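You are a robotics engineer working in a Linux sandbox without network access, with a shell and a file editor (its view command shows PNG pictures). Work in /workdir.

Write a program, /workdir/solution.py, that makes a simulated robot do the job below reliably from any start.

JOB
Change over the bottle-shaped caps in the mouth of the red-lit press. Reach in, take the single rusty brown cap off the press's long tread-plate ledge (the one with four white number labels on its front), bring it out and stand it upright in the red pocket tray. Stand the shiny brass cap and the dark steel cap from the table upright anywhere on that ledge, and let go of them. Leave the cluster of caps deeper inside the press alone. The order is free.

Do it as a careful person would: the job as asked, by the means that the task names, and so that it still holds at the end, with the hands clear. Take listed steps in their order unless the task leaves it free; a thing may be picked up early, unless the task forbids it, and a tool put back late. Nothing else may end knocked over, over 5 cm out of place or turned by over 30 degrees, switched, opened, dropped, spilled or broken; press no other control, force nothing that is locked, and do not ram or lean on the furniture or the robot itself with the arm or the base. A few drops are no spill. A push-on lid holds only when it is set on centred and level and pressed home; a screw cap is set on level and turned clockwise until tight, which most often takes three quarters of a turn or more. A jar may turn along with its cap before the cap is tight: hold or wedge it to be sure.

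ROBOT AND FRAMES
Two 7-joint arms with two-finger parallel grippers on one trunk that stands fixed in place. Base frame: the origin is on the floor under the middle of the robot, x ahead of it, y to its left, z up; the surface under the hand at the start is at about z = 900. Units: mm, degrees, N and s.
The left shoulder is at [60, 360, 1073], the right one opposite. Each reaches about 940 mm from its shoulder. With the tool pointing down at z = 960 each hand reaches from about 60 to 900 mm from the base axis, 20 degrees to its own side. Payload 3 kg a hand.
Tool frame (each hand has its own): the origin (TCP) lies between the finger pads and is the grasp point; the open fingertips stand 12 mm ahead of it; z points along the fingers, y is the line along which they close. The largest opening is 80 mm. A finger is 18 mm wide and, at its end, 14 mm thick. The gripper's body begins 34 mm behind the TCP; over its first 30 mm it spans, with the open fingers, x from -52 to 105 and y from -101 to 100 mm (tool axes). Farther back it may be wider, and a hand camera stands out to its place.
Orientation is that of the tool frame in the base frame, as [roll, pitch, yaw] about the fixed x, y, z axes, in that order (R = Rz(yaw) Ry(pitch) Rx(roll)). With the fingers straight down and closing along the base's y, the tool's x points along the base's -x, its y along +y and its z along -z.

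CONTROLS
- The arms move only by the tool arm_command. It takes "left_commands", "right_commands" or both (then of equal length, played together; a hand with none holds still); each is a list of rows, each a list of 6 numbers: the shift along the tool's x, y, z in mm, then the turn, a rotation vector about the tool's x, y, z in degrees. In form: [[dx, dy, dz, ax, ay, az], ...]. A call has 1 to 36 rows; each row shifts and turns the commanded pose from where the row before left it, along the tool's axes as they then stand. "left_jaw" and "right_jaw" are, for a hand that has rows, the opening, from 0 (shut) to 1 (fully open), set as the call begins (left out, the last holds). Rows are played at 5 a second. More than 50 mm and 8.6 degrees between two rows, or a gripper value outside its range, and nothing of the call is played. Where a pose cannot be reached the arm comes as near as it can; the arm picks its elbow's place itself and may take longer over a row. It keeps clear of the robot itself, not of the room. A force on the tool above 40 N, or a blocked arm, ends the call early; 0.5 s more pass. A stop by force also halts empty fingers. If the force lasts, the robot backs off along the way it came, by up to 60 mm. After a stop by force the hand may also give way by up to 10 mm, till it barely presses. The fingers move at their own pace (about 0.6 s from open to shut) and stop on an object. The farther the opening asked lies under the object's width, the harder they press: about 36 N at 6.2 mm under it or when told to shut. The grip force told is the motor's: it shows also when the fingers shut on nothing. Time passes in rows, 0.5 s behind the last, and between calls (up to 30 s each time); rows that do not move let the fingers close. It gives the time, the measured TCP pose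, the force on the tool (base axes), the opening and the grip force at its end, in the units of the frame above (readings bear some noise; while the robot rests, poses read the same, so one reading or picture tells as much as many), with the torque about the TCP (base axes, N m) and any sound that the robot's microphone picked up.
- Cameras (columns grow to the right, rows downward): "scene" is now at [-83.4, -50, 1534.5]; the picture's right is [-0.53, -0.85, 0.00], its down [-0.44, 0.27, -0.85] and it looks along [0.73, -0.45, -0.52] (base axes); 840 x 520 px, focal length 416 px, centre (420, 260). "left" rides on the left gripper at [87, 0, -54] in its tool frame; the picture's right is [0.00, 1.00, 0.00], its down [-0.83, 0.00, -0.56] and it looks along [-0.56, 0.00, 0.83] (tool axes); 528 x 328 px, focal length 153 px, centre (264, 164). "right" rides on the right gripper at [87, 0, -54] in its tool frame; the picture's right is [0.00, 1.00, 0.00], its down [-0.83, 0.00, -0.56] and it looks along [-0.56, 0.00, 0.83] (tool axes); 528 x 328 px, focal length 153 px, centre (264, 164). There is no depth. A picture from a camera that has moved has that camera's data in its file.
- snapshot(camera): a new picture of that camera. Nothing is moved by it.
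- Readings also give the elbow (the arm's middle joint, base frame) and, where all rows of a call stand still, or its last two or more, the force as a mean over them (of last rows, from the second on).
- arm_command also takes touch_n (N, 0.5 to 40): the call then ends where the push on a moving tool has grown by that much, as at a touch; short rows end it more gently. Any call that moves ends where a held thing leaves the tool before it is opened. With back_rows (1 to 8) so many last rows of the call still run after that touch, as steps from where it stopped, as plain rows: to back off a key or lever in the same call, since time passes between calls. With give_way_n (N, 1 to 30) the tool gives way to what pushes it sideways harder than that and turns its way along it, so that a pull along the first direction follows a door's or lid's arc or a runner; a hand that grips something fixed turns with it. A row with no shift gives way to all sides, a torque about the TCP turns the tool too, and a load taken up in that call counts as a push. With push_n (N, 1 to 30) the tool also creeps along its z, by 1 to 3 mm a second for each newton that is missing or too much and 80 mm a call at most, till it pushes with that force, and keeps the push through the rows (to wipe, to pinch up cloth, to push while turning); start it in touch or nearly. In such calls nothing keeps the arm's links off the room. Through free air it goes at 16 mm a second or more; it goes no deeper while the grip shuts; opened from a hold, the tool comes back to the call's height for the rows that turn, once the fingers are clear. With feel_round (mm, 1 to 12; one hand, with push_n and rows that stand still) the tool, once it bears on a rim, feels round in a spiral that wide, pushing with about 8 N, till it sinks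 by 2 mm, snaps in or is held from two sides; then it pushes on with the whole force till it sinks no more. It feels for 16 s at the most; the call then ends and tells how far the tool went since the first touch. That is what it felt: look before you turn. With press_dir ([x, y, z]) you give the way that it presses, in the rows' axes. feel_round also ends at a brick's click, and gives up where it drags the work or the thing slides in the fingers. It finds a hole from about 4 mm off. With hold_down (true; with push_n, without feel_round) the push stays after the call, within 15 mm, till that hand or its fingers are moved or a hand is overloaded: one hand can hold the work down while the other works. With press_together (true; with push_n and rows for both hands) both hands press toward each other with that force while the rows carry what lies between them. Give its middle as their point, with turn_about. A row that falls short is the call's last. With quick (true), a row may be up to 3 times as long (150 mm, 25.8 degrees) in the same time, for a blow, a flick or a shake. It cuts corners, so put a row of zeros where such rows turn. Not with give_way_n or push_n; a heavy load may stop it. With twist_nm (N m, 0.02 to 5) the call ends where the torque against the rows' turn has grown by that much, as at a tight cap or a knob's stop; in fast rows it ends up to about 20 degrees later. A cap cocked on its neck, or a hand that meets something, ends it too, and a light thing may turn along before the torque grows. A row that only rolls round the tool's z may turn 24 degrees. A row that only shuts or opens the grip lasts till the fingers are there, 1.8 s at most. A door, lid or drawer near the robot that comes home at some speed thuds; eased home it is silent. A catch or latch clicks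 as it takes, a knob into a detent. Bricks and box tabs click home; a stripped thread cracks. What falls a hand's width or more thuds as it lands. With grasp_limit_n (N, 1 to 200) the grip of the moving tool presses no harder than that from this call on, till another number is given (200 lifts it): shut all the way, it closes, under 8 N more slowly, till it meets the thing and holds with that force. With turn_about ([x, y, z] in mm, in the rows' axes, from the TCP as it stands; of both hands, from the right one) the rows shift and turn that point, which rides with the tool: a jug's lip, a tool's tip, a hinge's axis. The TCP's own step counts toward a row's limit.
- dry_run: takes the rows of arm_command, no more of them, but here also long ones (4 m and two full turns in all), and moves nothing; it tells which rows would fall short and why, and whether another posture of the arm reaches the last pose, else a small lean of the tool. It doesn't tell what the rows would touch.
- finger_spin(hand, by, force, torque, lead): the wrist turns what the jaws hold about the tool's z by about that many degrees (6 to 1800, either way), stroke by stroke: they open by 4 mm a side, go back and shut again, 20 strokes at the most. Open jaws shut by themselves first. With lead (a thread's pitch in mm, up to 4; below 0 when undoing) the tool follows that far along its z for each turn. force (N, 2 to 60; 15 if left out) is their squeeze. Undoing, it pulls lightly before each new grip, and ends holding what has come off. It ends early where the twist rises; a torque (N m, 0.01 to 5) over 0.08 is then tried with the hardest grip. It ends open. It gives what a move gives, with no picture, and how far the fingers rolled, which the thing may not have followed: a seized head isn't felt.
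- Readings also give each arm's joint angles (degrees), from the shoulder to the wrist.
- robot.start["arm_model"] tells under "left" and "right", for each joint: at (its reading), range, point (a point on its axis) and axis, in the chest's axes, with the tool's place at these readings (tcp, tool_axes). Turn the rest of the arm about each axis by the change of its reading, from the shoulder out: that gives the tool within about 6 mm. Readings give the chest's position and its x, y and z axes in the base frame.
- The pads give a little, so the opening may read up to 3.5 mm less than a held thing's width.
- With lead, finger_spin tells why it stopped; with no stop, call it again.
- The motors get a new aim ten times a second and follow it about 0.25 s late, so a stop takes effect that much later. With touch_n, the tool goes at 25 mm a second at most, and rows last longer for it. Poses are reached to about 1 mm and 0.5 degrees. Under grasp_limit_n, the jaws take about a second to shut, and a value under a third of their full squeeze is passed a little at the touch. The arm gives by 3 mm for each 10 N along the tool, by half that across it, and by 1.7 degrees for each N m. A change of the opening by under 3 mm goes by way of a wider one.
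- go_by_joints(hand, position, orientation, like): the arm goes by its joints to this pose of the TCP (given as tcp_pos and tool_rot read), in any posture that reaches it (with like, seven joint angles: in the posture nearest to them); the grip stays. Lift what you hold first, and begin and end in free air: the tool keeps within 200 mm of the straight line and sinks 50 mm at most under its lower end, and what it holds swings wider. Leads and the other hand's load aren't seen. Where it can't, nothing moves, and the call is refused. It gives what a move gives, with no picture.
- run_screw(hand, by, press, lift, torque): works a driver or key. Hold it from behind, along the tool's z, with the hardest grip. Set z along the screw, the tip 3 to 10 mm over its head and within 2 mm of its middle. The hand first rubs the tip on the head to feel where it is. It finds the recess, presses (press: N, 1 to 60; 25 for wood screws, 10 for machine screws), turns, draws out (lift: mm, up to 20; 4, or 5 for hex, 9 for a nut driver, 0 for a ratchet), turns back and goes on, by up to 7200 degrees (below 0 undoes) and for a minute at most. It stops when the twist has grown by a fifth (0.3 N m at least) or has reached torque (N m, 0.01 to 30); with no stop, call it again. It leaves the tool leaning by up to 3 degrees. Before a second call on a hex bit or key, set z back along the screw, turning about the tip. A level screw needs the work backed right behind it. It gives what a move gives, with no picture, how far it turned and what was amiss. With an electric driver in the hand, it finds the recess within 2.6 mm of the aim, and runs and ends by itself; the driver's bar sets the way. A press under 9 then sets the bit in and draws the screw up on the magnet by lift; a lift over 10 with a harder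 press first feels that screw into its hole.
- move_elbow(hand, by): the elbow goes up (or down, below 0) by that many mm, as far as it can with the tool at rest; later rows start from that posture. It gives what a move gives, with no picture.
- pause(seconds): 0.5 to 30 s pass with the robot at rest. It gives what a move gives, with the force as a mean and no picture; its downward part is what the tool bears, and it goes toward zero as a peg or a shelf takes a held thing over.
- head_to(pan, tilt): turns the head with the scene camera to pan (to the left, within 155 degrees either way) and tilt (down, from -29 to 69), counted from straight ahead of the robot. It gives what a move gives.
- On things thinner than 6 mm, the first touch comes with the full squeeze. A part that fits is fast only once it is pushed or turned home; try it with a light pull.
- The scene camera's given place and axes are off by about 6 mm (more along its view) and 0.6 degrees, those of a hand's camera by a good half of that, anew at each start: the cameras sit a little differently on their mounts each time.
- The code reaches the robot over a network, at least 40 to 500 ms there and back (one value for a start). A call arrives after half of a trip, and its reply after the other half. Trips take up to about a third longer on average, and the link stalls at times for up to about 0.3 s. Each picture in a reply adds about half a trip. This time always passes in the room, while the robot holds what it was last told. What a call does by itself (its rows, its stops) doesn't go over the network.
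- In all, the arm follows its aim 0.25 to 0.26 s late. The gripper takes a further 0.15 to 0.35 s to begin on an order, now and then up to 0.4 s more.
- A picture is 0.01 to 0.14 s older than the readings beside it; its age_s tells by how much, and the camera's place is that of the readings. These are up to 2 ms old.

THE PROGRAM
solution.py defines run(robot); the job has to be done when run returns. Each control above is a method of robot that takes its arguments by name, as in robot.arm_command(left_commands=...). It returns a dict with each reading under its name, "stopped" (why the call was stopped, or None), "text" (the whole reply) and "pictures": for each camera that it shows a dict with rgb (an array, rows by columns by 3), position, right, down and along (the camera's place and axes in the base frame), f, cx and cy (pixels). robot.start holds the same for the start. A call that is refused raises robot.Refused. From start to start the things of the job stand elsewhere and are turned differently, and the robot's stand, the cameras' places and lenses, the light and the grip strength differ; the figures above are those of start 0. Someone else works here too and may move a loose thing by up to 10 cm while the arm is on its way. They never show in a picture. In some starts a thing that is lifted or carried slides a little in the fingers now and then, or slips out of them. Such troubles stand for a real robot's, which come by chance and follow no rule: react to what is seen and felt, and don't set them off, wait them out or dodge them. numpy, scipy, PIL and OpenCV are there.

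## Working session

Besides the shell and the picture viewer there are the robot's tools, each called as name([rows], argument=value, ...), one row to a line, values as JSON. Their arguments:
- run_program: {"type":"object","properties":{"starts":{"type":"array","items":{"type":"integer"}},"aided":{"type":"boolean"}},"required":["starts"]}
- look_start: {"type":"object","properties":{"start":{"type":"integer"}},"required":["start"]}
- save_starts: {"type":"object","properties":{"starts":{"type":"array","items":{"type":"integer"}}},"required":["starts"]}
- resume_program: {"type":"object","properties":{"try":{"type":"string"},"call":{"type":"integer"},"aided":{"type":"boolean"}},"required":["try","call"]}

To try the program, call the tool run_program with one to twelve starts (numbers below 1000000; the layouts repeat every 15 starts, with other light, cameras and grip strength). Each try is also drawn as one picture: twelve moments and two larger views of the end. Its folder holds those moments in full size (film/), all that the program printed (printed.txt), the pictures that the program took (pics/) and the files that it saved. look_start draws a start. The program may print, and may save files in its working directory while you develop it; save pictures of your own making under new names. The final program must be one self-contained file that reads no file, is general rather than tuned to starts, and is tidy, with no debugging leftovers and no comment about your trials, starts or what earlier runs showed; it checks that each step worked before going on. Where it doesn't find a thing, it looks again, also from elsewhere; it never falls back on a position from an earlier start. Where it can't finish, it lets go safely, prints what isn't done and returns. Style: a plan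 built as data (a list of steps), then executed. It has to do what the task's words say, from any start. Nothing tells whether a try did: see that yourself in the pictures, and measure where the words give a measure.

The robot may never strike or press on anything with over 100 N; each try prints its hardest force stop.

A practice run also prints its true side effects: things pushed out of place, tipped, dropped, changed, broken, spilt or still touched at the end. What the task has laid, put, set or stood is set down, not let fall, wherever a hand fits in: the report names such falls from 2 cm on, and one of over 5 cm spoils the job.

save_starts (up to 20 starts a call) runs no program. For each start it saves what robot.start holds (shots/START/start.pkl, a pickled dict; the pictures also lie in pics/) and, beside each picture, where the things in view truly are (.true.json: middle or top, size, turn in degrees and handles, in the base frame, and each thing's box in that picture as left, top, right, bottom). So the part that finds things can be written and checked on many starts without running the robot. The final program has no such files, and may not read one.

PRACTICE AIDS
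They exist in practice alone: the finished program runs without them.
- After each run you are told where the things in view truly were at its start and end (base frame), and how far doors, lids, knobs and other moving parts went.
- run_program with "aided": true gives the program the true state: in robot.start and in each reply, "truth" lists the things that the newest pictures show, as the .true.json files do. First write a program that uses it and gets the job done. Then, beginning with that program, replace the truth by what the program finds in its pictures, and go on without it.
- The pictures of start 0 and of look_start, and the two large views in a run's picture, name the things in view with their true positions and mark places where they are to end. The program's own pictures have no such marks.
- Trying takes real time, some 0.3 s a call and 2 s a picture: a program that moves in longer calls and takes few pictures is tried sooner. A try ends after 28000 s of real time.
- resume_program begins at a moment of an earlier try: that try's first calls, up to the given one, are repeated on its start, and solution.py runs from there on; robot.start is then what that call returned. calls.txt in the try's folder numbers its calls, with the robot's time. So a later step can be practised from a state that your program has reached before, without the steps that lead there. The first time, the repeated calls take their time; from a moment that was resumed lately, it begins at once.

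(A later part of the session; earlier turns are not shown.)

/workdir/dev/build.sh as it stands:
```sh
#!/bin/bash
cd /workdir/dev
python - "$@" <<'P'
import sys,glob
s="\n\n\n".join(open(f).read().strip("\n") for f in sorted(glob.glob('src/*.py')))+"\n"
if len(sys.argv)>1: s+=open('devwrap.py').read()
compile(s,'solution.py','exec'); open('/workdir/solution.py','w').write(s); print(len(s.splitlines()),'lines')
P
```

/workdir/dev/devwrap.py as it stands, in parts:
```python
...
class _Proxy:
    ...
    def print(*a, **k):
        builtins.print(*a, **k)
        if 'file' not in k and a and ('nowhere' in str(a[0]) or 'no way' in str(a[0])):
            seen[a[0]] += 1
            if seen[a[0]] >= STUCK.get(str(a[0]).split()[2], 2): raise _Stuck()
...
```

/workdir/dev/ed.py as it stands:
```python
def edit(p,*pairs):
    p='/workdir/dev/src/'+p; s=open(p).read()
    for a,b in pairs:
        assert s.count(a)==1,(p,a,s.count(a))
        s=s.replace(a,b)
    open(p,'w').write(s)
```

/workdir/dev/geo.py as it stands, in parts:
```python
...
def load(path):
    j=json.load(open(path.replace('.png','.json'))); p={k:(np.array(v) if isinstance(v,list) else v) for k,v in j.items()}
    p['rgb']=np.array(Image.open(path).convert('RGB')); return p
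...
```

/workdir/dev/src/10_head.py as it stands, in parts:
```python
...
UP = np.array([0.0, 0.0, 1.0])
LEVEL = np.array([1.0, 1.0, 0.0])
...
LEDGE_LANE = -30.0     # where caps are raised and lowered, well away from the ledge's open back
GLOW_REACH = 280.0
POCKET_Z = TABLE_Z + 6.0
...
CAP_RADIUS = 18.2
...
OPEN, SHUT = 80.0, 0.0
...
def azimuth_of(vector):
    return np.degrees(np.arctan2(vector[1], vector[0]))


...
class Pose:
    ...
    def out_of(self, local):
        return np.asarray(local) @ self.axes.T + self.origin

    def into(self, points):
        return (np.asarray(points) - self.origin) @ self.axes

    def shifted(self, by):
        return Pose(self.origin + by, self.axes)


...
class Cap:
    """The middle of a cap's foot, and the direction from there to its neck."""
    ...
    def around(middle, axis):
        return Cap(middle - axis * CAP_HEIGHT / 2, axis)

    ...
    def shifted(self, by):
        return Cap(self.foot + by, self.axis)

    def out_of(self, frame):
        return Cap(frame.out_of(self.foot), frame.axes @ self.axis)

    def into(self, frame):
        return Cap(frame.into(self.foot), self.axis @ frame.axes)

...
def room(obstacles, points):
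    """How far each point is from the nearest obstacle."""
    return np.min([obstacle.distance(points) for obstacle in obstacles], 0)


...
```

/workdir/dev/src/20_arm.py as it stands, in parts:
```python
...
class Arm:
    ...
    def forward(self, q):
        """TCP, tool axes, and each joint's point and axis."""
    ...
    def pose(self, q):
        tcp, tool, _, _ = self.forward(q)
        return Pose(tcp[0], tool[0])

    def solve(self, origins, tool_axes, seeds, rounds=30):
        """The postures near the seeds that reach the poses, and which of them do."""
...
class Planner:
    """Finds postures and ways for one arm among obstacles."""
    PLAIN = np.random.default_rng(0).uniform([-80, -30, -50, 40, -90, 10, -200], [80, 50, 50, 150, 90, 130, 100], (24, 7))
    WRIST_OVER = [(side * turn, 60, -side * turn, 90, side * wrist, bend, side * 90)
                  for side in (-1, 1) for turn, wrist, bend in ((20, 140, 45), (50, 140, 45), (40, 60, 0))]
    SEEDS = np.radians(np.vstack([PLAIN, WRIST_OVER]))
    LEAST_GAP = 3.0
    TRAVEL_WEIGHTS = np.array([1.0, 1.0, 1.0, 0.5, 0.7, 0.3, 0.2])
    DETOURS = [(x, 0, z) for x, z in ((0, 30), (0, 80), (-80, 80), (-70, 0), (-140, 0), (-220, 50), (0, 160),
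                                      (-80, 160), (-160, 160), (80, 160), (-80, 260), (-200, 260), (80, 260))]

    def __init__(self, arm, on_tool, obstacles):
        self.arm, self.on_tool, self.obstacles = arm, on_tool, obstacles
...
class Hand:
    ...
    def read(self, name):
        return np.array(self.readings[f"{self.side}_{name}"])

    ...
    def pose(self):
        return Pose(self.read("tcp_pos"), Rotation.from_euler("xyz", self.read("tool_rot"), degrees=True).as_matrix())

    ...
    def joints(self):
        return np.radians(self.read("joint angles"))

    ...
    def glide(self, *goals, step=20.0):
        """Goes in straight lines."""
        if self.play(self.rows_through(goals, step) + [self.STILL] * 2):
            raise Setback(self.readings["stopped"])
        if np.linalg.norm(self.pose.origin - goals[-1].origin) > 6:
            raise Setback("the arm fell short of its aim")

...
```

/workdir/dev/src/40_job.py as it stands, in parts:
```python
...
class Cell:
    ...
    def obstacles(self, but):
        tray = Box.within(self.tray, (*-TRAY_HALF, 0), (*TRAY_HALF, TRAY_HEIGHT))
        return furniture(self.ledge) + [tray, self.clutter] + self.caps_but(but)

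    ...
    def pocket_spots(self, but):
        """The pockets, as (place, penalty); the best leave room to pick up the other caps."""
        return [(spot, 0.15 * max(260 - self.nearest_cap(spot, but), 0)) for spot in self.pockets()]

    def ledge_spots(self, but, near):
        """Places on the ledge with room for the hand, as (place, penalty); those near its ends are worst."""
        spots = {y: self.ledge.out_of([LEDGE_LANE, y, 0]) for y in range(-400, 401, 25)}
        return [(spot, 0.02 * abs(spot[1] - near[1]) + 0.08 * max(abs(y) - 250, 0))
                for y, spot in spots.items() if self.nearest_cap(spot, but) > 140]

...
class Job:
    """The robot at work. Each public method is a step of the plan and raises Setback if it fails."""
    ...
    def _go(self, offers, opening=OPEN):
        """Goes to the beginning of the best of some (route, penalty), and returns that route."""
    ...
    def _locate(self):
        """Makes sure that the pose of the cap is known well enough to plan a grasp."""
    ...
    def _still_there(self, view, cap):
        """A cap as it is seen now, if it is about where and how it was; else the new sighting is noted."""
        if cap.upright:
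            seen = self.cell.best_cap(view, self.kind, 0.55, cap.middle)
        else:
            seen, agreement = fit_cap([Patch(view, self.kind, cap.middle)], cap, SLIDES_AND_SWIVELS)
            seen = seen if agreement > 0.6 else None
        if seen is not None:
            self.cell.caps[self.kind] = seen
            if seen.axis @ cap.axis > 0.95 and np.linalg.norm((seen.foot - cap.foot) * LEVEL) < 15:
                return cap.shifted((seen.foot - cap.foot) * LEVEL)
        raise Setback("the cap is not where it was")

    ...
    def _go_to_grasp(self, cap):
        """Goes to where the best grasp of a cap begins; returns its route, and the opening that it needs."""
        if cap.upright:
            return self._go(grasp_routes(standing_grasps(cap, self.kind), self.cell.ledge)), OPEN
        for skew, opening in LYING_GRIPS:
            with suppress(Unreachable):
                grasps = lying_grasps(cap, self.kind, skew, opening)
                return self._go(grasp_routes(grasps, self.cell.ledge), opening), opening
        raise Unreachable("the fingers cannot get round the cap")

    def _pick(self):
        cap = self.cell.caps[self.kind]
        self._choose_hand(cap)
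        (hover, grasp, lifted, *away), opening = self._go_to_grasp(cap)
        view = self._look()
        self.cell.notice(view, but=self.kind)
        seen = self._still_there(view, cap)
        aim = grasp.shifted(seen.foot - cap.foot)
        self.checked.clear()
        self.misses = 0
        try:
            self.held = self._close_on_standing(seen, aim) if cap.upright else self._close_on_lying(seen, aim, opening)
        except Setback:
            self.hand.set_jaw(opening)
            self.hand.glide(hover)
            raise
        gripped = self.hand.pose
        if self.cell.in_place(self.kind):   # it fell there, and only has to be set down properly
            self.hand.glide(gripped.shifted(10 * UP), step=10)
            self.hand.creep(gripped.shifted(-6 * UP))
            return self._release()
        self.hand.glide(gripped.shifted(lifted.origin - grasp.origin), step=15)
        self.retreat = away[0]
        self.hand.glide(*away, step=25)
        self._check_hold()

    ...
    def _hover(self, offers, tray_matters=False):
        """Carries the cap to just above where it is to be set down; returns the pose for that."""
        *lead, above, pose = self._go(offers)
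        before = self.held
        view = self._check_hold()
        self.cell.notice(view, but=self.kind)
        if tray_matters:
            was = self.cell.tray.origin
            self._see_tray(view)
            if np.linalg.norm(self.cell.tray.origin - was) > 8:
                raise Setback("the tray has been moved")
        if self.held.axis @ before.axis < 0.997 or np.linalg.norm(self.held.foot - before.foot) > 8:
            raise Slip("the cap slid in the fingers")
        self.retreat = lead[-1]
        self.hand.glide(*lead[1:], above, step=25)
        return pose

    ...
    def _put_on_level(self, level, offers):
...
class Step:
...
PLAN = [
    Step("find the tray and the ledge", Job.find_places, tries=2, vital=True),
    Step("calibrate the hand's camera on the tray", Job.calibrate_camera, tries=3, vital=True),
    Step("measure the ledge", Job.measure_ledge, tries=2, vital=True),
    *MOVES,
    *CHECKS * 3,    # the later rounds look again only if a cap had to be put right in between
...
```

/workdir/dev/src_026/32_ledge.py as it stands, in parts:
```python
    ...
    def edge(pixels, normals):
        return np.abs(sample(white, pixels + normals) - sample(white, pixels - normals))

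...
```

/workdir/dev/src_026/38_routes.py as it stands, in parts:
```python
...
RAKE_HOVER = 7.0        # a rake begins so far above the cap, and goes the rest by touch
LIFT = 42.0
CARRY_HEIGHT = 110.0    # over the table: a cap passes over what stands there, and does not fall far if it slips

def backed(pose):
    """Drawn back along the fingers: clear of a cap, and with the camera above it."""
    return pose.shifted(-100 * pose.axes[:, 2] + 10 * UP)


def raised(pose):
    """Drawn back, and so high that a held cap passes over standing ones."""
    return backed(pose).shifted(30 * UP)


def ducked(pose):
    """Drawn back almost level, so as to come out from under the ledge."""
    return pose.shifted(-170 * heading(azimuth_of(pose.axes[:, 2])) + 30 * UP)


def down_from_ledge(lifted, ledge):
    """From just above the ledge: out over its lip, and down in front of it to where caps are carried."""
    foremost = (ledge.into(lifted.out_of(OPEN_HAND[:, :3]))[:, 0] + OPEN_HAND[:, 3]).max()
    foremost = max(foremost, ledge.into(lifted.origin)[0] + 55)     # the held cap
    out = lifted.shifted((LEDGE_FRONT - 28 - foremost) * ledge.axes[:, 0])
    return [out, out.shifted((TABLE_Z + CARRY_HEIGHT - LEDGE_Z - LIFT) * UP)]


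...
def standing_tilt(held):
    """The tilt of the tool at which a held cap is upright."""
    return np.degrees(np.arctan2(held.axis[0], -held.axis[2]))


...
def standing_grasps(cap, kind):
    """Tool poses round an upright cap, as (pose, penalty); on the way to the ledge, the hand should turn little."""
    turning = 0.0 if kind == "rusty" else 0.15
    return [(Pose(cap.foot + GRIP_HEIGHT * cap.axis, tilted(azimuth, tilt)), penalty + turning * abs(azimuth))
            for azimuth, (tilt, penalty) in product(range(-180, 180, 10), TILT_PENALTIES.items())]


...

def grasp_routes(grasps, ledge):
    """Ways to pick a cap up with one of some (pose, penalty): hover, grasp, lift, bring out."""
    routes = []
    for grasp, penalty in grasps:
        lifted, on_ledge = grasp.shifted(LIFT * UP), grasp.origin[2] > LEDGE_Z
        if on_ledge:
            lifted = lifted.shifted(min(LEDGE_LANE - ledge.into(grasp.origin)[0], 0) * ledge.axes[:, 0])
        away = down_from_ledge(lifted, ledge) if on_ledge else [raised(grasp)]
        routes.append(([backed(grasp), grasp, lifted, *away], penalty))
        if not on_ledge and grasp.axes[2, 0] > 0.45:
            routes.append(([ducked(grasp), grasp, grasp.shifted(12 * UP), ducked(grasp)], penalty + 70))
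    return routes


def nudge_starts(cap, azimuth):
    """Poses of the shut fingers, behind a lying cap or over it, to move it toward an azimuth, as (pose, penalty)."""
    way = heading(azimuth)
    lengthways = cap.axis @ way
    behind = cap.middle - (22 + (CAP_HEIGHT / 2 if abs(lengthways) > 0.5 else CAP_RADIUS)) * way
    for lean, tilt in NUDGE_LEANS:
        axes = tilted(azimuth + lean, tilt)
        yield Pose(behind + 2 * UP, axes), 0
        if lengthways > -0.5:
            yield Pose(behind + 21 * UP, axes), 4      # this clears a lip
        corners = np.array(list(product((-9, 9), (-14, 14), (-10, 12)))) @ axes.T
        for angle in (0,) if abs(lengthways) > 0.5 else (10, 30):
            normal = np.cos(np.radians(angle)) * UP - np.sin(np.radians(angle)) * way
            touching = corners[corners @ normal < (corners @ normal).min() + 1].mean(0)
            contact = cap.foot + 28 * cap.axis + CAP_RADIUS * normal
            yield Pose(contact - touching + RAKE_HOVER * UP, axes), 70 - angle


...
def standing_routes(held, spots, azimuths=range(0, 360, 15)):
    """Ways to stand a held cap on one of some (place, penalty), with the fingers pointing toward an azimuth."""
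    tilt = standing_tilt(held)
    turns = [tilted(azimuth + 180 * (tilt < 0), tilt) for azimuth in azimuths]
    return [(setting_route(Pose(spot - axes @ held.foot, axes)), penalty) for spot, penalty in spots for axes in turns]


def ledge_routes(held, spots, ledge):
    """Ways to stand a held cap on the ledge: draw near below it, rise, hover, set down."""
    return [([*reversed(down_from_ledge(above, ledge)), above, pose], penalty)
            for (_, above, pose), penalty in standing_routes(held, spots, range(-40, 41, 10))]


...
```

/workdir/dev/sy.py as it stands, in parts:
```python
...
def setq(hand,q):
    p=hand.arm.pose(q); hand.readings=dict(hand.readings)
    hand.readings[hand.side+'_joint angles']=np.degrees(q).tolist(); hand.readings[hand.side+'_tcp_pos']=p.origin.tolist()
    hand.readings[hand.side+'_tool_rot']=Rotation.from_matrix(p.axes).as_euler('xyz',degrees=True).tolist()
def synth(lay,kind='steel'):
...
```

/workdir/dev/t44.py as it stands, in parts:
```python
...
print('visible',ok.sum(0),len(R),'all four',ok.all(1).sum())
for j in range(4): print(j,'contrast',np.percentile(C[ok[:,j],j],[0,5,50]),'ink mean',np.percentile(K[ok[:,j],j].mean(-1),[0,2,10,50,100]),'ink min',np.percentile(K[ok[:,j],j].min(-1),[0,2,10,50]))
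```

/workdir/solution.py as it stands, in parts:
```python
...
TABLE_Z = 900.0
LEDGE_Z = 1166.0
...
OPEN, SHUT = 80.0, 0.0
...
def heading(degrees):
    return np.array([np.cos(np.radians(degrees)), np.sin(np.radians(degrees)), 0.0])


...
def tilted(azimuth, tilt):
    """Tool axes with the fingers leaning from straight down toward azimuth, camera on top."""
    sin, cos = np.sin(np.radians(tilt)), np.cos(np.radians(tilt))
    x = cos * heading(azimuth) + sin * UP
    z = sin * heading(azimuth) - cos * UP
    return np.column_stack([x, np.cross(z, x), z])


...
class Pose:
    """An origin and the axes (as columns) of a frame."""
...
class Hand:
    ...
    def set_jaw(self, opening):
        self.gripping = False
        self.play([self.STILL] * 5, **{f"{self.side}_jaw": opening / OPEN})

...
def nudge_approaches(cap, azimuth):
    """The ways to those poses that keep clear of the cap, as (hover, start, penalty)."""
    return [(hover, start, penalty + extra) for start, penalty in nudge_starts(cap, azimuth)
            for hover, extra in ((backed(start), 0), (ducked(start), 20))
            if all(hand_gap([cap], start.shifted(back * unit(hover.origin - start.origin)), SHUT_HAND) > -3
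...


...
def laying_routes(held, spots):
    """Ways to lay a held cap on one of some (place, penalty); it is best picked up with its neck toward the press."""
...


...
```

View /tmp/a.png

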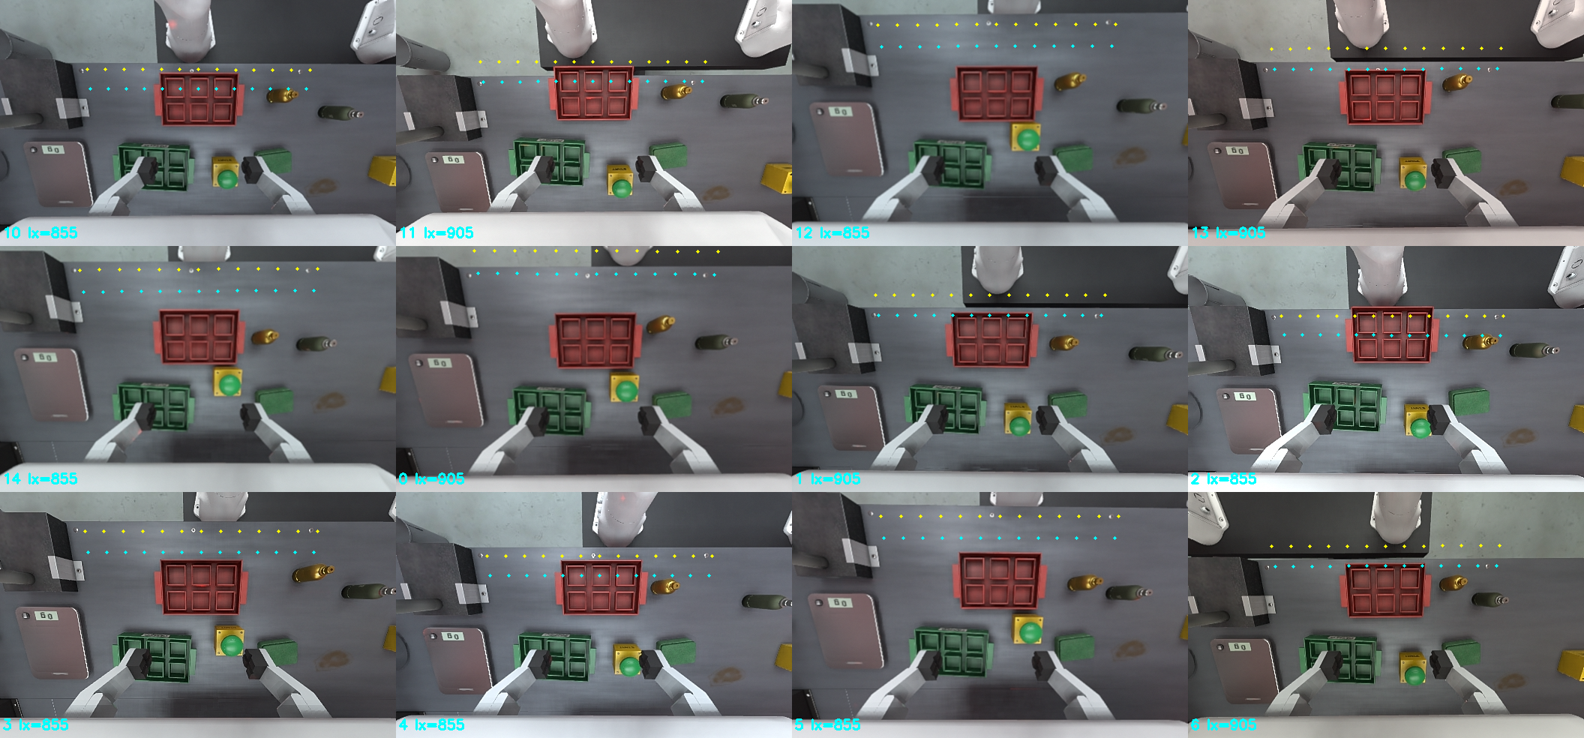

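```bash
cd /workdir/dev; export OMP_NUM_THREADS=1; cat > /tmp/e.py <<'E'
exec(open('/workdir/dev/ed.py').read())
edit('10_head.py',
("GLOW_REACH = 280.0","TABLE_LANE = -480.0    # the same for the table and its front edge\nGLOW_REACH = 280.0"))
edit('20_arm.py',
("""    PLAIN = np.random.default_rng(0).uniform([-80, -30, -50, 40, -90, 10, -200], [80, 50, 50, 150, 90, 130, 100], (24, 7))
""","""    PLAIN = np.random.default_rng(0).uniform([-80, -30, -50, 40, -90, 10, -200],
                                             [80, 50, 50, 150, 90, 130, 100], (24, 7))
"""))
s=open('/workdir/dev/src/38_routes.py').read()
old=s[s.index("def grasp_routes("):s.index("def nudge_starts(")]
new='''def exposure(point, ledge):
    """How far a point lies beyond the table's lane, toward the front edge."""
    return max(TABLE_LANE - ledge.into(point)[0], 0)


def first_moves(cap, obstacles, ledge):
    """The shifts that ease a cap off its place, and then draw it away from the brink as far as there is room."""
    x, _, z = ledge.into(cap.middle)
    ease = (LIFT if cap.upright and z < 0 else EASE) * UP
    wanted = min(LEDGE_LANE - x, 0) if z > 0 else exposure(cap.middle, ledge)
    draws = np.outer(np.linspace(0, wanted, 11), ledge.axes[:, 0])
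    spine = cap.foot + ease + np.outer((CAP_RADIUS, 40, 60), cap.axis)
    free = room(obstacles, spine + draws[1:, None]).min(1) > CAP_RADIUS + 10
    return ease, draws[np.cumprod(free).sum()]


def grasp_routes(cap, grasps, obstacles, ledge):
    """Ways to pick a cap up with one of some (pose, penalty): hover, grasp, ease off, draw in, bring away."""
    routes = []
    x, _, z = ledge.into(cap.middle)
    ease, inward = first_moves(cap, obstacles, ledge)
    draws = [(inward, 0), (0 * inward, 0.4 * np.linalg.norm(inward))] if inward.any() else [(inward, 0)]
    for (grasp, penalty), (draw, extra) in product(grasps, draws):
        if z > 0:
            lifted = grasp.shifted(draw + LIFT * UP)
            away = [lifted, *down_from_ledge(lifted, ledge)]
        else:
            away = [raised(grasp) if x > TABLE_LANE + 80 else grasp.shifted(draw + CARRY_HEIGHT * UP)]
        routes.append(([backed(grasp), grasp, grasp.shifted(ease), grasp.shifted(ease + draw), *away], penalty + extra))
        if z < 0 and x > TABLE_LANE and grasp.axes[2, 0] > 0.45:
            eased = grasp.shifted(EASE * UP)
            routes.append(([ducked(grasp), grasp, eased, eased, ducked(grasp)], penalty + 70))
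    return routes


'''
edit('38_routes.py',(old,new),("LIFT = 42.0\n","EASE = 12.0\nLIFT = 42.0\n"))
edit('40_job.py',
('''        if cap.upright:
            return self._go(grasp_routes(standing_grasps(cap, self.kind), self.cell.ledge)), OPEN
''','''        around = self.cell.obstacles(self.kind), self.cell.ledge
        if cap.upright:
            return self._go(grasp_routes(cap, standing_grasps(cap, self.kind), *around)), OPEN
'''),
("return self._go(grasp_routes(grasps, self.cell.ledge), opening), opening","return self._go(grasp_routes(cap, grasps, *around), opening), opening"),
("(hover, grasp, lifted, *away), opening = self._go_to_grasp(cap)","(hover, grasp, eased, drawn, *away), opening = self._go_to_grasp(cap)"),
('''        self.hand.glide(gripped.shifted(lifted.origin - grasp.origin), step=15)
        self.retreat = away[0]
        self.hand.glide(*away, step=25)
''','''        try:
            self.hand.glide(*(gripped.shifted(pose.origin - grasp.origin) for pose in (eased, drawn)), step=15)
        finally:
            self.retreat = hover.shifted((self.hand.pose.origin - grasp.origin) * LEVEL)
        self.hand.glide(*away, step=25)
'''),
("*lead, above, pose = self._go(offers)","*lead, above, pose = self._go([(route, penalty + 0.2 * exposure(route[0].origin, self.cell.ledge))\n                                       for route, penalty in offers])"))
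E
python /tmp/e.py; cat ed.py; grep -n "grasp_routes" *.py | cut -c1-160
```

```text
def edit(p,*pairs):
    p='/workdir/dev/src/'+p; s=open(p).read()
    for a,b in pairs:
        assert s.count(a)==1,(p,a,s.count(a))
        s=s.replace(a,b)
    open(p,'w').write(s)
a8.py:5:    pl=job._planner('brass'); offers=grasp_routes(cap)
feas.py:17:        r=plan(grasp_routes(lying_grasps(cap,'steel',skew,opening)),opening)
solution_026.py:1171:def grasp_routes(grasps, ledge):
solution_026.py:1562:            return self._go(grasp_routes(standing_grasps(cap, self.kind), self.cell.ledge)), OPEN
solution_026.py:1566:                return self._go(grasp_routes(grasps, self.cell.ledge), opening), opening
t15.py:6:    R=grasp_routes(cap,'steel')
t53.py:23:    t=time.time(); r=plan(grasp_routes(standing_grasps(cap),led))
t54.py:24:        print(skew,plan(job,grasp_routes(lying_grasps(cap,'rusty',skew,opening),job.cell.ledge),opening,True))
t56.py:7:        r=plan(job,grasp_routes(lying_grasps(cap,kind,skew,opening),job.cell.ledge),opening)
t59.py:5:    print(skew,plan(job,grasp_routes(lying_grasps(cap,'brass',skew,opening),job.cell.ledge),opening,True))
t62.py:5:        r=plan(job,grasp_routes(lying_grasps(cap,kind,skew,opening),job.cell.ledge),opening)
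```

```bash
cd /workdir/dev; export OMP_NUM_THREADS=1; cat > /tmp/e.py <<'E'
exec(open('/workdir/dev/ed.py').read())
s=open('/workdir/dev/src/38_routes.py').read()
old=s[s.index("def grasp_routes("):s.index("def nudge_starts(")]
new='''def grasp_routes(cap, grasps, obstacles, ledge):
    """Ways to pick a cap up with one of some (pose, penalty): hover, grasp, draw in, lift, bring away."""
    routes = []
    x, _, z = ledge.into(cap.middle)
    ease, inward = first_moves(cap, obstacles, ledge)
    draws = [(inward, 0), (0 * inward, 0.4 * np.linalg.norm(inward))] if inward.any() else [(inward, 0)]
    for (grasp, penalty), (draw, extra) in product(grasps, draws):
        lifted = grasp.shifted(draw + LIFT * UP)
        if z > 0:
            away = down_from_ledge(lifted, ledge)
        else:
            away = [raised(grasp) if x > TABLE_LANE + 80 else grasp.shifted(draw + CARRY_HEIGHT * UP)]
        routes.append(([backed(grasp), grasp, grasp.shifted(ease + draw), lifted, *away], penalty + extra))
        if z < 0 and x > TABLE_LANE and grasp.axes[2, 0] > 0.45:
            eased = grasp.shifted(EASE * UP)
            routes.append(([ducked(grasp), grasp, eased, eased, ducked(grasp)], penalty + 70))
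    return routes


'''
edit('38_routes.py',(old,new))
edit('40_job.py',
("(hover, grasp, eased, drawn, *away), opening","(hover, grasp, drawn, lifted, *away), opening"),
('''        try:
            self.hand.glide(*(gripped.shifted(pose.origin - grasp.origin) for pose in (eased, drawn)), step=15)
        finally:
            self.retreat = hover.shifted((self.hand.pose.origin - grasp.origin) * LEVEL)
''','''        draw, lift = drawn.origin - grasp.origin, lifted.origin - grasp.origin
        try:
            self.hand.glide(gripped.shifted(draw * UP), gripped.shifted(draw), gripped.shifted(lift), step=15)
        except Setback:
            self.retreat = hover.shifted((self.hand.pose.origin - grasp.origin) * LEVEL)
            raise
        self.retreat = away[0]
'''))
E
python /tmp/e.py; cat t68.py; cat off.py | head -20
```

```text
# recoverability of lying caps: python t68.py zone seed0 count
exec(open('/workdir/dev/sy.py').read())
zone=sys.argv[1]; res=[]
def case(seed):
    rng=np.random.default_rng(seed); lay=int(rng.integers(15)); job=synth(lay)
    obs=job.cell.obstacles('steel')
    for _ in range(1000):
        if zone=='bins': x,y,az=rng.uniform(-10,43),rng.uniform(-480,60),rng.choice([-90,90])+rng.normal()*25
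        if zone=='under': x,y,az=rng.uniform(-130,40),rng.uniform(-520,150),rng.uniform(0,360)
        if zone=='table': x,y,az=rng.uniform(-640,-130),rng.uniform(-650,350),rng.uniform(0,360)
        cap=lying(job,x,y,az); d=room(obs[1:],cap.foot+np.outer([18,34,50],cap.axis))
        if d.min()>17.5 and room(obs[1:],cap.foot+np.outer([0,78],cap.axis)).min()>6: break
    return lay,job,cap,(round(x),round(y),round((az+180)%360-180))
def attempt(job,cap):
    job.cell.caps['steel']=cap
    if tryit(lambda:job._choose_hand(cap) or 1)[0] is None: return 'NOHAND'
    r,t=tryit(lambda:job._go(job._close_views(cap,85)))
    if not r: return 'NOVIEW1'
    sight=unit(r[0].out_of(HAND_CAMERA.origin)-cap.middle)
    O=[(route,p) for route,p in job._close_views(cap,50) if 0.5<unit(route[0].out_of(HAND_CAMERA.origin)-cap.middle)@sight<0.85]
    tag='' if tryit(lambda:job._go(O))[0] else 'NOVIEW2 '
    r,t=tryit(lambda:job._go_to_grasp(cap))
    if r: return tag+'grasp'
    job.cell.clutter.make_way(cap)
    r,t=tryit(lambda:job._go(nudge_routes(cap,job.cell.obstacles('steel')+brinks(job.cell.ledge),job.hand.home),SHUT))
    if not r: return tag+'NONE'
    push=r[2].origin-r[1].origin; along=abs(unit(push)@cap.axis)>0.7
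    return tag+('rake' if r[1].origin[2]>cap.middle[2]+CAP_RADIUS+RAKE_HOVER else 'push')+('-axial' if along else '')
def one(seed):
    t=time.process_time(); lay,job,cap,where=case(seed); out=attempt(job,cap); return seed,lay,where,out,round(time.process_time()-t)
if __name__=='__main__':
    import multiprocessing as mp, collections
    with mp.Pool(2) as p: res=p.map(one,range(int(sys.argv[2]),int(sys.argv[2])+int(sys.argv[3])),1)
    print(collections.Counter(r[3] for r in res),'cpu mean',np.mean([r[4] for r in res]),'max',max(r[4] for r in res))
    for r in res:
        if 'NO' in r[3] or 'rake-axial' in r[3]: print(r)
import sys,pickle,glob,numpy as np,time,os
sys.path.insert(0,'/workdir/dev')
from mont import mont
from PIL import Image
for f in sorted(glob.glob('/workdir/dev/src/*.py')): exec(compile(open(f).read(),f,'exec'))
np.set_printoptions(suppress=True,linewidth=200,precision=2)
NAMES={'rusty':'rusty cap','brass':'brass master cap','steel':'stock steel cap'}
def loadrun(d): return pickle.load(open(d+'/log.pkl','rb'))
def side(e): return list(e['pictures'])[0]
def mkview(e,mount=np.zeros(6),grey=np.full(3,110.)):
    c=side(e); return View(e['pictures'][c],None if c=='scene' else e['readings'][c+'_grip_width'],mount if c!='scene' else np.zeros(6),grey)
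def toolpose(e):
    c=side(e); return Pose(np.array(e['readings'][c+'_tcp_pos']),Rotation.from_euler('xyz',e['readings'][c+'_tool_rot'],degrees=True).as_matrix())
def truetray(truth,near=None):
    T=[Pose.level(*t['centre'][:2],900,(t['yaw']+180)%180-90) for t in truth if t['name']=='pocket tray']
    if not T: return None
    return T[0] if near is None else min(T,key=lambda t:np.linalg.norm(t.origin-near.origin))
def trueledge(truth):
    return [Pose.level(*t['top'],t['yaw']+90) for t in truth if t['name']=='tread plate ledge'][0]
PROFILE=np.array([(0,18.2),(12,18.2),(25,18.2),(38,18.2),(50,18.2),(54,17),(58,14.5),(61,11),(63,9),(64,7),(78,7)],float)
```

```bash
cd /workdir/dev; export OMP_NUM_THREADS=1; ls ../shots | tr '\n' ' '; ls ../shots/3/pics; cat > t71.py <<'E'
exec(open('/workdir/dev/sy.py').read())
import json
def truth(lay):
    T={}
    for n in (lay,lay+15,300+lay,315+lay):
        for f in glob.glob(f'/workdir/shots/{n}/pics/*.true.json'):
            j=json.load(open(f)); j=j if isinstance(j,list) else j.get('things',j)
            for t in j:
                for k,v in NAMES.items():
                    if t['name']==v and not (t['centre'][0]>1000 and t['centre'][2]<1100): T.setdefault(k,np.array(t['centre']))
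    return T
def one(lay):
    job=synth(lay); T=truth(lay); L=job.cell.ledge; out=[f'{lay}']
    T.setdefault('rusty',L.out_of([48,-320,39]))
    job.cell.caps={k:Cap.around(c,UP) for k,c in T.items()}
    hand=job.hand; low=[0]
    def swing(q):
        low[0]=min(low[0],L.into(hand.arm.forward(np.linspace(hand.joints,q,20))[0])[:,0].min()); setq(hand,q); return True
    hand.swing=swing
    def follow(poses):
        for p in poses:
            q,ok=hand.arm.solve(p.origin[None],p.axes[None],hand.joints[None]); setq(hand,q[0])
    for kind in ('rusty','steel','brass'):
        if kind not in T: continue
        job.kind=kind; cap=job.cell.caps[kind]; t=time.process_time()
        route,_=job._go_to_grasp(cap); follow(route); job.held=cap.into(route[1]); low[0]=0
        s=f'{kind} x{L.into(cap.middle)[0]:.0f} az{azimuth_of(route[1].axes[:,2]):.0f} tilt{standing_tilt(job.held):.0f} draw{(route[2].origin-route[1].origin)[0]:.0f}'
        offers=standing_routes(job.held,job.cell.pocket_spots(kind)) if kind=='rusty' else ledge_routes(job.held,job.cell.ledge_spots(kind,hand.arm.shoulder),L)
        r=job._go([(route,p+0.2*exposure(route[0].origin,L)) for route,p in offers]); follow(r)
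        s+=f' -> low{low[0]:.0f} az{azimuth_of(r[-1].axes[:,2]):.0f} {L.into(r[-1].origin)[:2].round()} {time.process_time()-t:.0f}s'
        job.cell.caps[kind]=job.held.out_of(r[-1]); job.held=None; follow([backed(r[-1])]); out.append(s)
    return ' | '.join(out)
if __name__=='__main__':
    import multiprocessing as mp
    with mp.Pool(2) as p: print('\n'.join(p.map(one,range(15),1)))
E
timeout 550 python t71.py
```

```text
0 1 10 11 12 13 14 15 16 17 18 19 2 3 300 301 302 303 304 305 306 307 308 309 310 311 312 313 314 315 316 317 318 319 320 321 322 323 324 325 326 327 328 329 330 331 332 333 334 335 336 337 338 339 340 341 342 343 344 345 346 347 348 349 350 351 352 353 354 355 356 357 358 359 4 5 6 7 8 9 000_left.json
000_left.png
000_left.true.json
000_right.json
000_right.png
000_right.true.json
000_scene.json
000_scene.png
000_scene.true.json
0 | rusty x48 az0 tilt50 draw-78 -> low-385 az165 [-458. -393.] 3s | steel x-487 az-50 tilt45 draw7 -> low-480 az0 [ -30. -200.] 5s | brass x-529 az-90 tilt45 draw49 -> low-480 az0 [-30. -50.] 4s
1 | rusty x-13 az-10 tilt45 draw-17 -> low-486 az180 [-556. -393.] 4s | steel x-558 az-10 tilt45 draw78 -> low-480 az0 [ -30. -250.] 5s | brass x-583 az-70 tilt45 draw103 -> low-480 az0 [ -30. -100.] 4s
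2 | rusty x-38 az0 tilt45 draw0 -> low-501 az180 [-572. -393.] 4s | steel x-567 az-10 tilt45 draw87 -> low-480 az0 [ -30. -250.] 5s | brass x-587 az-40 tilt50 draw107 -> low-480 az0 [ -30. -100.] 4s
3 | rusty x25 az-10 tilt45 draw-55 -> low-416 az-150 [-478. -393.] 4s | steel x-501 az-20 tilt45 draw21 -> low-480 az0 [ -30. -250.] 5s | brass x-544 az-60 tilt45 draw64 -> low-480 az0 [ -30. -100.] 4s
4 | rusty x40 az-10 tilt45 draw-70 -> low-468 az-165 [-536. -393.] 3s | steel x-535 az-20 tilt45 draw55 -> low-480 az0 [ -30. -250.] 5s | brass x-572 az-90 tilt45 draw92 -> low-480 az0 [ -30. -100.] 4s
5 | rusty x-26 az-10 tilt45 draw-4 -> low-410 az-135 [-460. -393.] 4s | steel x-467 az-40 tilt45 draw0 -> low-467 az0 [ -30. -250.] 5s | brass x-490 az-70 tilt45 draw10 -> low-480 az0 [ -30. -100.] 4s
6 | rusty x0 az0 tilt45 draw-30 -> low-487 az180 [-558. -393.] 4s | steel x-566 az-50 tilt45 draw86 -> low-480 az0 [ -30. -275.] 5s | brass x-607 az-80 tilt45 draw127 -> low-480 az20 [ -30. -125.] 4s
7 | rusty x17 az-10 tilt45 draw-47 -> low-464 az180 [-534. -393.] 4s | steel x-534 az-10 tilt45 draw54 -> low-480 az0 [ -30. -200.] 5s | brass x-565 az-100 tilt45 draw85 -> low-480 az0 [-30. -50.] 5s
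8 | rusty x12 az0 tilt45 draw-42 -> low-507 az180 [-578. -393.] 5s | steel x-576 az0 tilt45 draw96 -> low-480 az0 [ -30. -250.] 5s | brass x-613 az-60 tilt45 draw133 -> low-480 az0 [ -30. -100.] 4s
9 | rusty x13 az-50 tilt45 draw-43 -> low-423 az-135 [-472. -393.] 4s | steel x-495 az-40 tilt45 draw15 -> low-480 az0 [ -30. -250.] 5s | brass x-513 az-80 tilt45 draw33 -> low-480 az0 [ -30. -100.] 4s
10 | rusty x-20 az0 tilt45 draw-10 -> low-476 az-165 [-544. -393.] 4s | steel x-544 az0 tilt45 draw64 -> low-480 az0 [ -30. -250.] 5s | brass x-588 az-50 tilt45 draw108 -> low-480 az0 [ -30. -100.] 4s
11 | rusty x7 az0 tilt45 draw-37 -> low-521 az180 [-592. -393.] 4s | steel x-603 az0 tilt45 draw123 -> low-480 az0 [ -30. -250.] 4s | brass x-627 az-30 tilt45 draw147 -> low-480 az20 [ -30. -100.] 4s
12 | rusty x24 az-10 tilt45 draw-54 -> low-441 az-165 [-510. -393.] 4s | steel x-449 az-30 tilt45 draw0 -> low-449 az0 [ -30. -250.] 5s | brass x-508 az-80 tilt45 draw28 -> low-480 az0 [ -30. -100.] 4s
13 | rusty x-38 az0 tilt45 draw0 -> low-480 az-165 [-548. -393.] 4s | steel x-570 az0 tilt45 draw90 -> low-480 az0 [ -30. -250.] 4s | brass x-616 az-60 tilt45 draw136 -> low-480 az20 [ -30. -100.] 4s
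14 | rusty x20 az0 tilt45 draw-50 -> low-447 az180 [-518. -393.] 4s | steel x-470 az-30 tilt45 draw0 -> low-470 az0 [ -30. -250.] 5s | brass x-487 az-80 tilt45 draw7 -> low-480 az0 [ -30. -100.] 4s
```

```bash
cd /workdir/dev; for d in ../runs/02[67]_*; do echo -n "$(basename $d):$(grep -c empty $d/printed.txt)/$(wc -l < $d/printed.txt) "; done; echo
python - <<'E'
exec(open('/workdir/dev/ed.py').read())
edit('40_job.py',("gripped.shifted(draw), gripped.shifted(lift), step=15)","gripped.shifted(draw), gripped.shifted(lift))"))
E
cat > prologue.py <<'E'


# ---- development prologue: rolls the steel cap against the bins
def _setup(job):
    L = job.cell.ledge; job.kind = 'steel'
    rng = np.random.default_rng(int(abs(job.robot.start['right_joint angles'][0] * 1000 + job.cell.tray.origin[0] * 7)))
    y = rng.uniform(-430, -20)
    job._locate(); job._pick()
    job._put_on_level(TABLE_Z, standing_routes(job.held, [(L.out_of([-170, y - 40, TABLE_Z - LEDGE_Z]), 0)], range(-40, 41, 10)))
    cap = job.cell.caps['steel']
    offers = []
    for az, tilt in product((0, 20, -20, 40), (30, 45, 55)):
        s = Pose(cap.foot + (0, -45, 66), tilted(az, tilt))
        offers.append(([backed(s), s, s.shifted(np.array([0, 62., 0]))], 0))
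    hover, s, e = job._go(offers, SHUT)
    job.hand.set_jaw(SHUT); job.hand.glide(s); job.hand.glide(e, step=8); job.hand.glide(backed(e)); job.hand.set_jaw(OPEN)
    for _ in range(3):
        job.cell.caps['steel'] = Cap.around(cap.middle * LEVEL + (0, 50, 918), heading(90)) if _ == 0 else cap
        job.doubt = True; job._locate(); cap = job.cell.caps['steel']
        x = L.into(cap.middle)[0]
        print('setup', L.into(cap.middle).round(), cap.axis.round(2))
        if x > 30: break
        routes = []
        for length in range(int(40 - x), 10, -15):
            push = np.array([length, 0., 0])
            routes += [([h, st, st.shifted(push), h.shifted(push * 0.3)], p - length) for h, st, p in nudge_approaches(cap, 0) if p < 30]
        try: hover, s, e, back = job._go(routes, SHUT)
        except Unreachable: break
        job.hand.set_jaw(SHUT); job.hand.glide(s); job.hand.glide(e, step=10); job.hand.glide(hover); job.hand.set_jaw(OPEN)
        cap = cap.shifted(e.origin - s.origin)
    job.cell.caps['steel'] = cap; job.doubt = True
    print('SETUP DONE at call', len(job.robot.calls))
PLAN[3:] = [Step('setup', _setup, tries=1, vital=True), Step('stand the steel cap', Job.move_cap, ('steel',), tries=3)]
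_nudge0 = Job._nudge
def _nudge1(job):
    cap = job.cell.caps[job.kind]; print('nudge from', job.cell.ledge.into(cap.middle).round(), cap.axis.round(2), 'call', len(job.robot.calls))
    _nudge0(job)
Job._nudge = _nudge1
E
./build.sh dev; cat prologue.py >> ../solution.py; python -c "compile(open('/workdir/solution.py').read(),'s','exec')"
```

```text
026_start400:0/1 026_start401:0/1 026_start402:4/5 026_start403:0/1 026_start404:0/1 026_start405:2/3 026_start406:0/1 026_start407:0/1 026_start408:0/1 026_start409:1/2 026_start410:6/7 026_start411:0/1 027_start412:0/1 027_start413:0/1 027_start414:3/4 027_start415:4/6 027_start416:4/5 027_start417:1/3 027_start418:0/1 027_start419:8/17 027_start420:11/28 027_start421:3/4 027_start422:0/1 027_start423:8/17 
1905 lines
```

run_program(starts=[400,401,403,404], aided=true)

```text
start 400: the program ran to its end; ended at 248 s after 128 calls; force stops 0; side effects: none; picture: runs/030_start400/film.png
truly, at the start (base frame, mm): rusty cap middle [835.0, -330.0, 1205.0], turned -90.0 degrees; pocket tray middle [279.0, -330.0, 915.0], turned -90.0 degrees; brass master cap middle [267.0, -120.0, 939.0], turned -131.0 degrees; tread plate ledge top [855.0, 0.0, 1166.0], turned -90.0 degrees; stock steel cap middle [311.0, 36.0, 939.0], turned 28.0 degrees; right start button middle [485.0, -255.0, 962.0], slid to -0.0 (shut 0.0, open 4.0)
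truly, at the end (base frame, mm): rusty cap middle [835.0, -330.0, 1205.0], turned -90.0 degrees; pocket tray middle [279.0, -330.0, 915.0], turned -90.0 degrees; brass master cap middle [267.0, -120.0, 939.0], turned -131.0 degrees; tread plate ledge top [855.0, 0.0, 1166.0], turned -90.0 degrees; stock steel cap middle [823.0, -124.0, 1205.0], turned -37.0 degrees; right start button middle [485.0, -255.0, 962.0], slid to -0.0 (shut 0.0, open 4.0); inner right reject bin middle [1016.0, -128.0, 967.0], turned -90.0 degrees
truly, parts that move: right start button slides from 0 (shut) to 4 (open) mm: -0 at the start, -0 to -0 on the way, -0 at the end; gauge plunger slides from 0 (shut) to 32 (open) mm: -0 at the start, -0 to -0 on the way, -0 at the end; parts scale tare button slides from 0 (shut) to 2 (open) mm: -0 at the start, -0 to -0 on the way, -0 at the end; left start button slides from 0 (shut) to 4 (open) mm: -0 at the start, -0 to -0 on the way, -0 at the end; right pin carriage slides from 0 (shut) to 485 (open) mm: 215 at the start, 215 to 215 on the way, 215 at the end
setup [-168. -274. -227.] [0. 0. 1.]
setup [ -63. -277. -227.] [0. 0. 1.]
setup [   9. -277. -227.] [0. 0. 1.]
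SETUP DONE at call 94
Not done: the rusty cap is not known to stand in the tray; the brass cap is not known to stand on the ledge; the steel cap is not known to stand on the ledge
cpu 31 clock 247.5

start 401: the program ran to its end; ended at 276 s after 140 calls; force stops 0; side effects: none; picture: runs/030_start401/film.png
truly, at the start (base frame, mm): rusty cap middle [912.0, -269.0, 1205.0], turned 46.0 degrees; pocket tray middle [282.0, -280.0, 915.0], turned -90.0 degrees; brass master cap middle [278.0, -72.0, 939.0], turned -82.0 degrees; tread plate ledge top [905.0, 50.0, 1166.0], turned -90.0 degrees; stock steel cap middle [302.0, 102.0, 939.0], turned 37.0 degrees
truly, at the end (base frame, mm): rusty cap middle [912.0, -269.0, 1205.0], turned 46.0 degrees; pocket tray middle [282.0, -280.0, 915.0], turned -90.0 degrees; brass master cap middle [278.0, -72.0, 939.0], turned -82.0 degrees; tread plate ledge top [905.0, 50.0, 1166.0], turned -90.0 degrees; stock steel cap middle [875.0, -98.0, 1205.0], turned 29.0 degrees; right start button middle [535.0, -205.0, 962.0], slid to -0.0 (shut 0.0, open 4.0); inner right reject bin middle [1066.0, -78.0, 967.0], turned -90.0 degrees
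truly, parts that move: gauge plunger slides from 0 (shut) to 32 (open) mm: -0 at the start, -0 to -0 on the way, -0 at the end; right start button slides from 0 (shut) to 4 (open) mm: -0 at the start, -0 to -0 on the way, -0 at the end; left start button slides from 0 (shut) to 4 (open) mm: -0 at the start, -0 to -0 on the way, -0 at the end
setup [-167. -168. -227.] [0. 0. 1.]
setup [ -32. -166. -227.] [0. 0. 1.]
setup [  32. -166. -227.] [0. 0. 1.]
SETUP DONE at call 82
stand the steel cap: the cap does not stand between the fingers
Not done: the rusty cap is not known to stand in the tray; the brass cap is not known to stand on the ledge; the steel cap is not known to stand on the ledge
cpu 30 clock 275.0

start 403: the program ran to its end; ended at 245 s after 114 calls; force stops 0; side effects: none; picture: runs/030_start403/film.png
truly, at the start (base frame, mm): rusty cap middle [867.0, -273.0, 1205.0], turned -105.0 degrees; pocket tray middle [325.0, -280.0, 915.0], turned -90.0 degrees; brass master cap middle [289.0, -107.0, 939.0], turned 159.0 degrees; tread plate ledge top [905.0, 50.0, 1166.0], turned -90.0 degrees; stock steel cap middle [335.0, 203.0, 939.0], turned -154.0 degrees; right start button middle [535.0, -205.0, 962.0], slid to -0.0 (shut 0.0, open 4.0)
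truly, at the end (base frame, mm): rusty cap middle [867.0, -273.0, 1205.0], turned -105.0 degrees; pocket tray middle [325.0, -280.0, 915.0], turned -90.0 degrees; brass master cap middle [289.0, -107.0, 939.0], turned 159.0 degrees; tread plate ledge top [905.0, 50.0, 1166.0], turned -90.0 degrees; stock steel cap middle [875.0, -73.0, 1205.0], turned 173.0 degrees; right start button middle [535.0, -205.0, 962.0], slid to -0.0 (shut 0.0, open 4.0); inner right reject bin middle [1066.0, -78.0, 967.0], turned -90.0 degrees
truly, parts that move: right start button slides from 0 (shut) to 4 (open) mm: -0 at the start, -0 to -0 on the way, -0 at the end; gauge plunger slides from 0 (shut) to 32 (open) mm: -0 at the start, -0 to -0 on the way, -0 at the end; parts scale tare button slides from 0 (shut) to 2 (open) mm: -0 at the start, -0 to -0 on the way, -0 at the end; left start button slides from 0 (shut) to 4 (open) mm: -0 at the start, -0 to -0 on the way, -0 at the end
setup [-168. -134. -227.] [0. 0. 1.]
setup [ -30. -135. -227.] [0. 0. 1.]
setup [  29. -135. -227.] [0. 0. 1.]
SETUP DONE at call 83
Not done: the rusty cap is not known to stand in the tray; the brass cap is not known to stand on the ledge; the steel cap is not known to stand on the ledge
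cpu 27 clock 244.6

start 404: the simulator could not run this start; take another
```

```bash
cd /workdir/dev
python - <<'E'
s=open('/workdir/dev/prologue.py').read()
a=s.index("    job._put_on_level(TABLE_Z, standing"); b=s.index("    for _ in range(3):")
s=s[:a]+'''    offers = [(r, p) for x in (-180, -220, -260) for r, p in laying_routes(job.held, [(L.out_of([x, y, TABLE_Z - LEDGE_Z]), -x)])
              if abs(job.held.out_of(r[-1]).axis[1]) > 0.97]
    job._put_on_level(TABLE_Z, offers)
    cap = job.cell.caps['steel']
'''+s[b:]
s=s.replace("Cap.around(cap.middle * LEVEL + (0, 50, 918), heading(90)) if _ == 0 else cap","cap").replace("range(3):","range(4):").replace("rng.uniform(-430, -20)","rng.uniform(-330, -20)")
open('/workdir/dev/prologue.py','w').write(s)
E
./build.sh dev; cat prologue.py >> ../solution.py; python -c "compile(open('/workdir/solution.py').read(),'s','exec')"
```

```text
1905 lines
```

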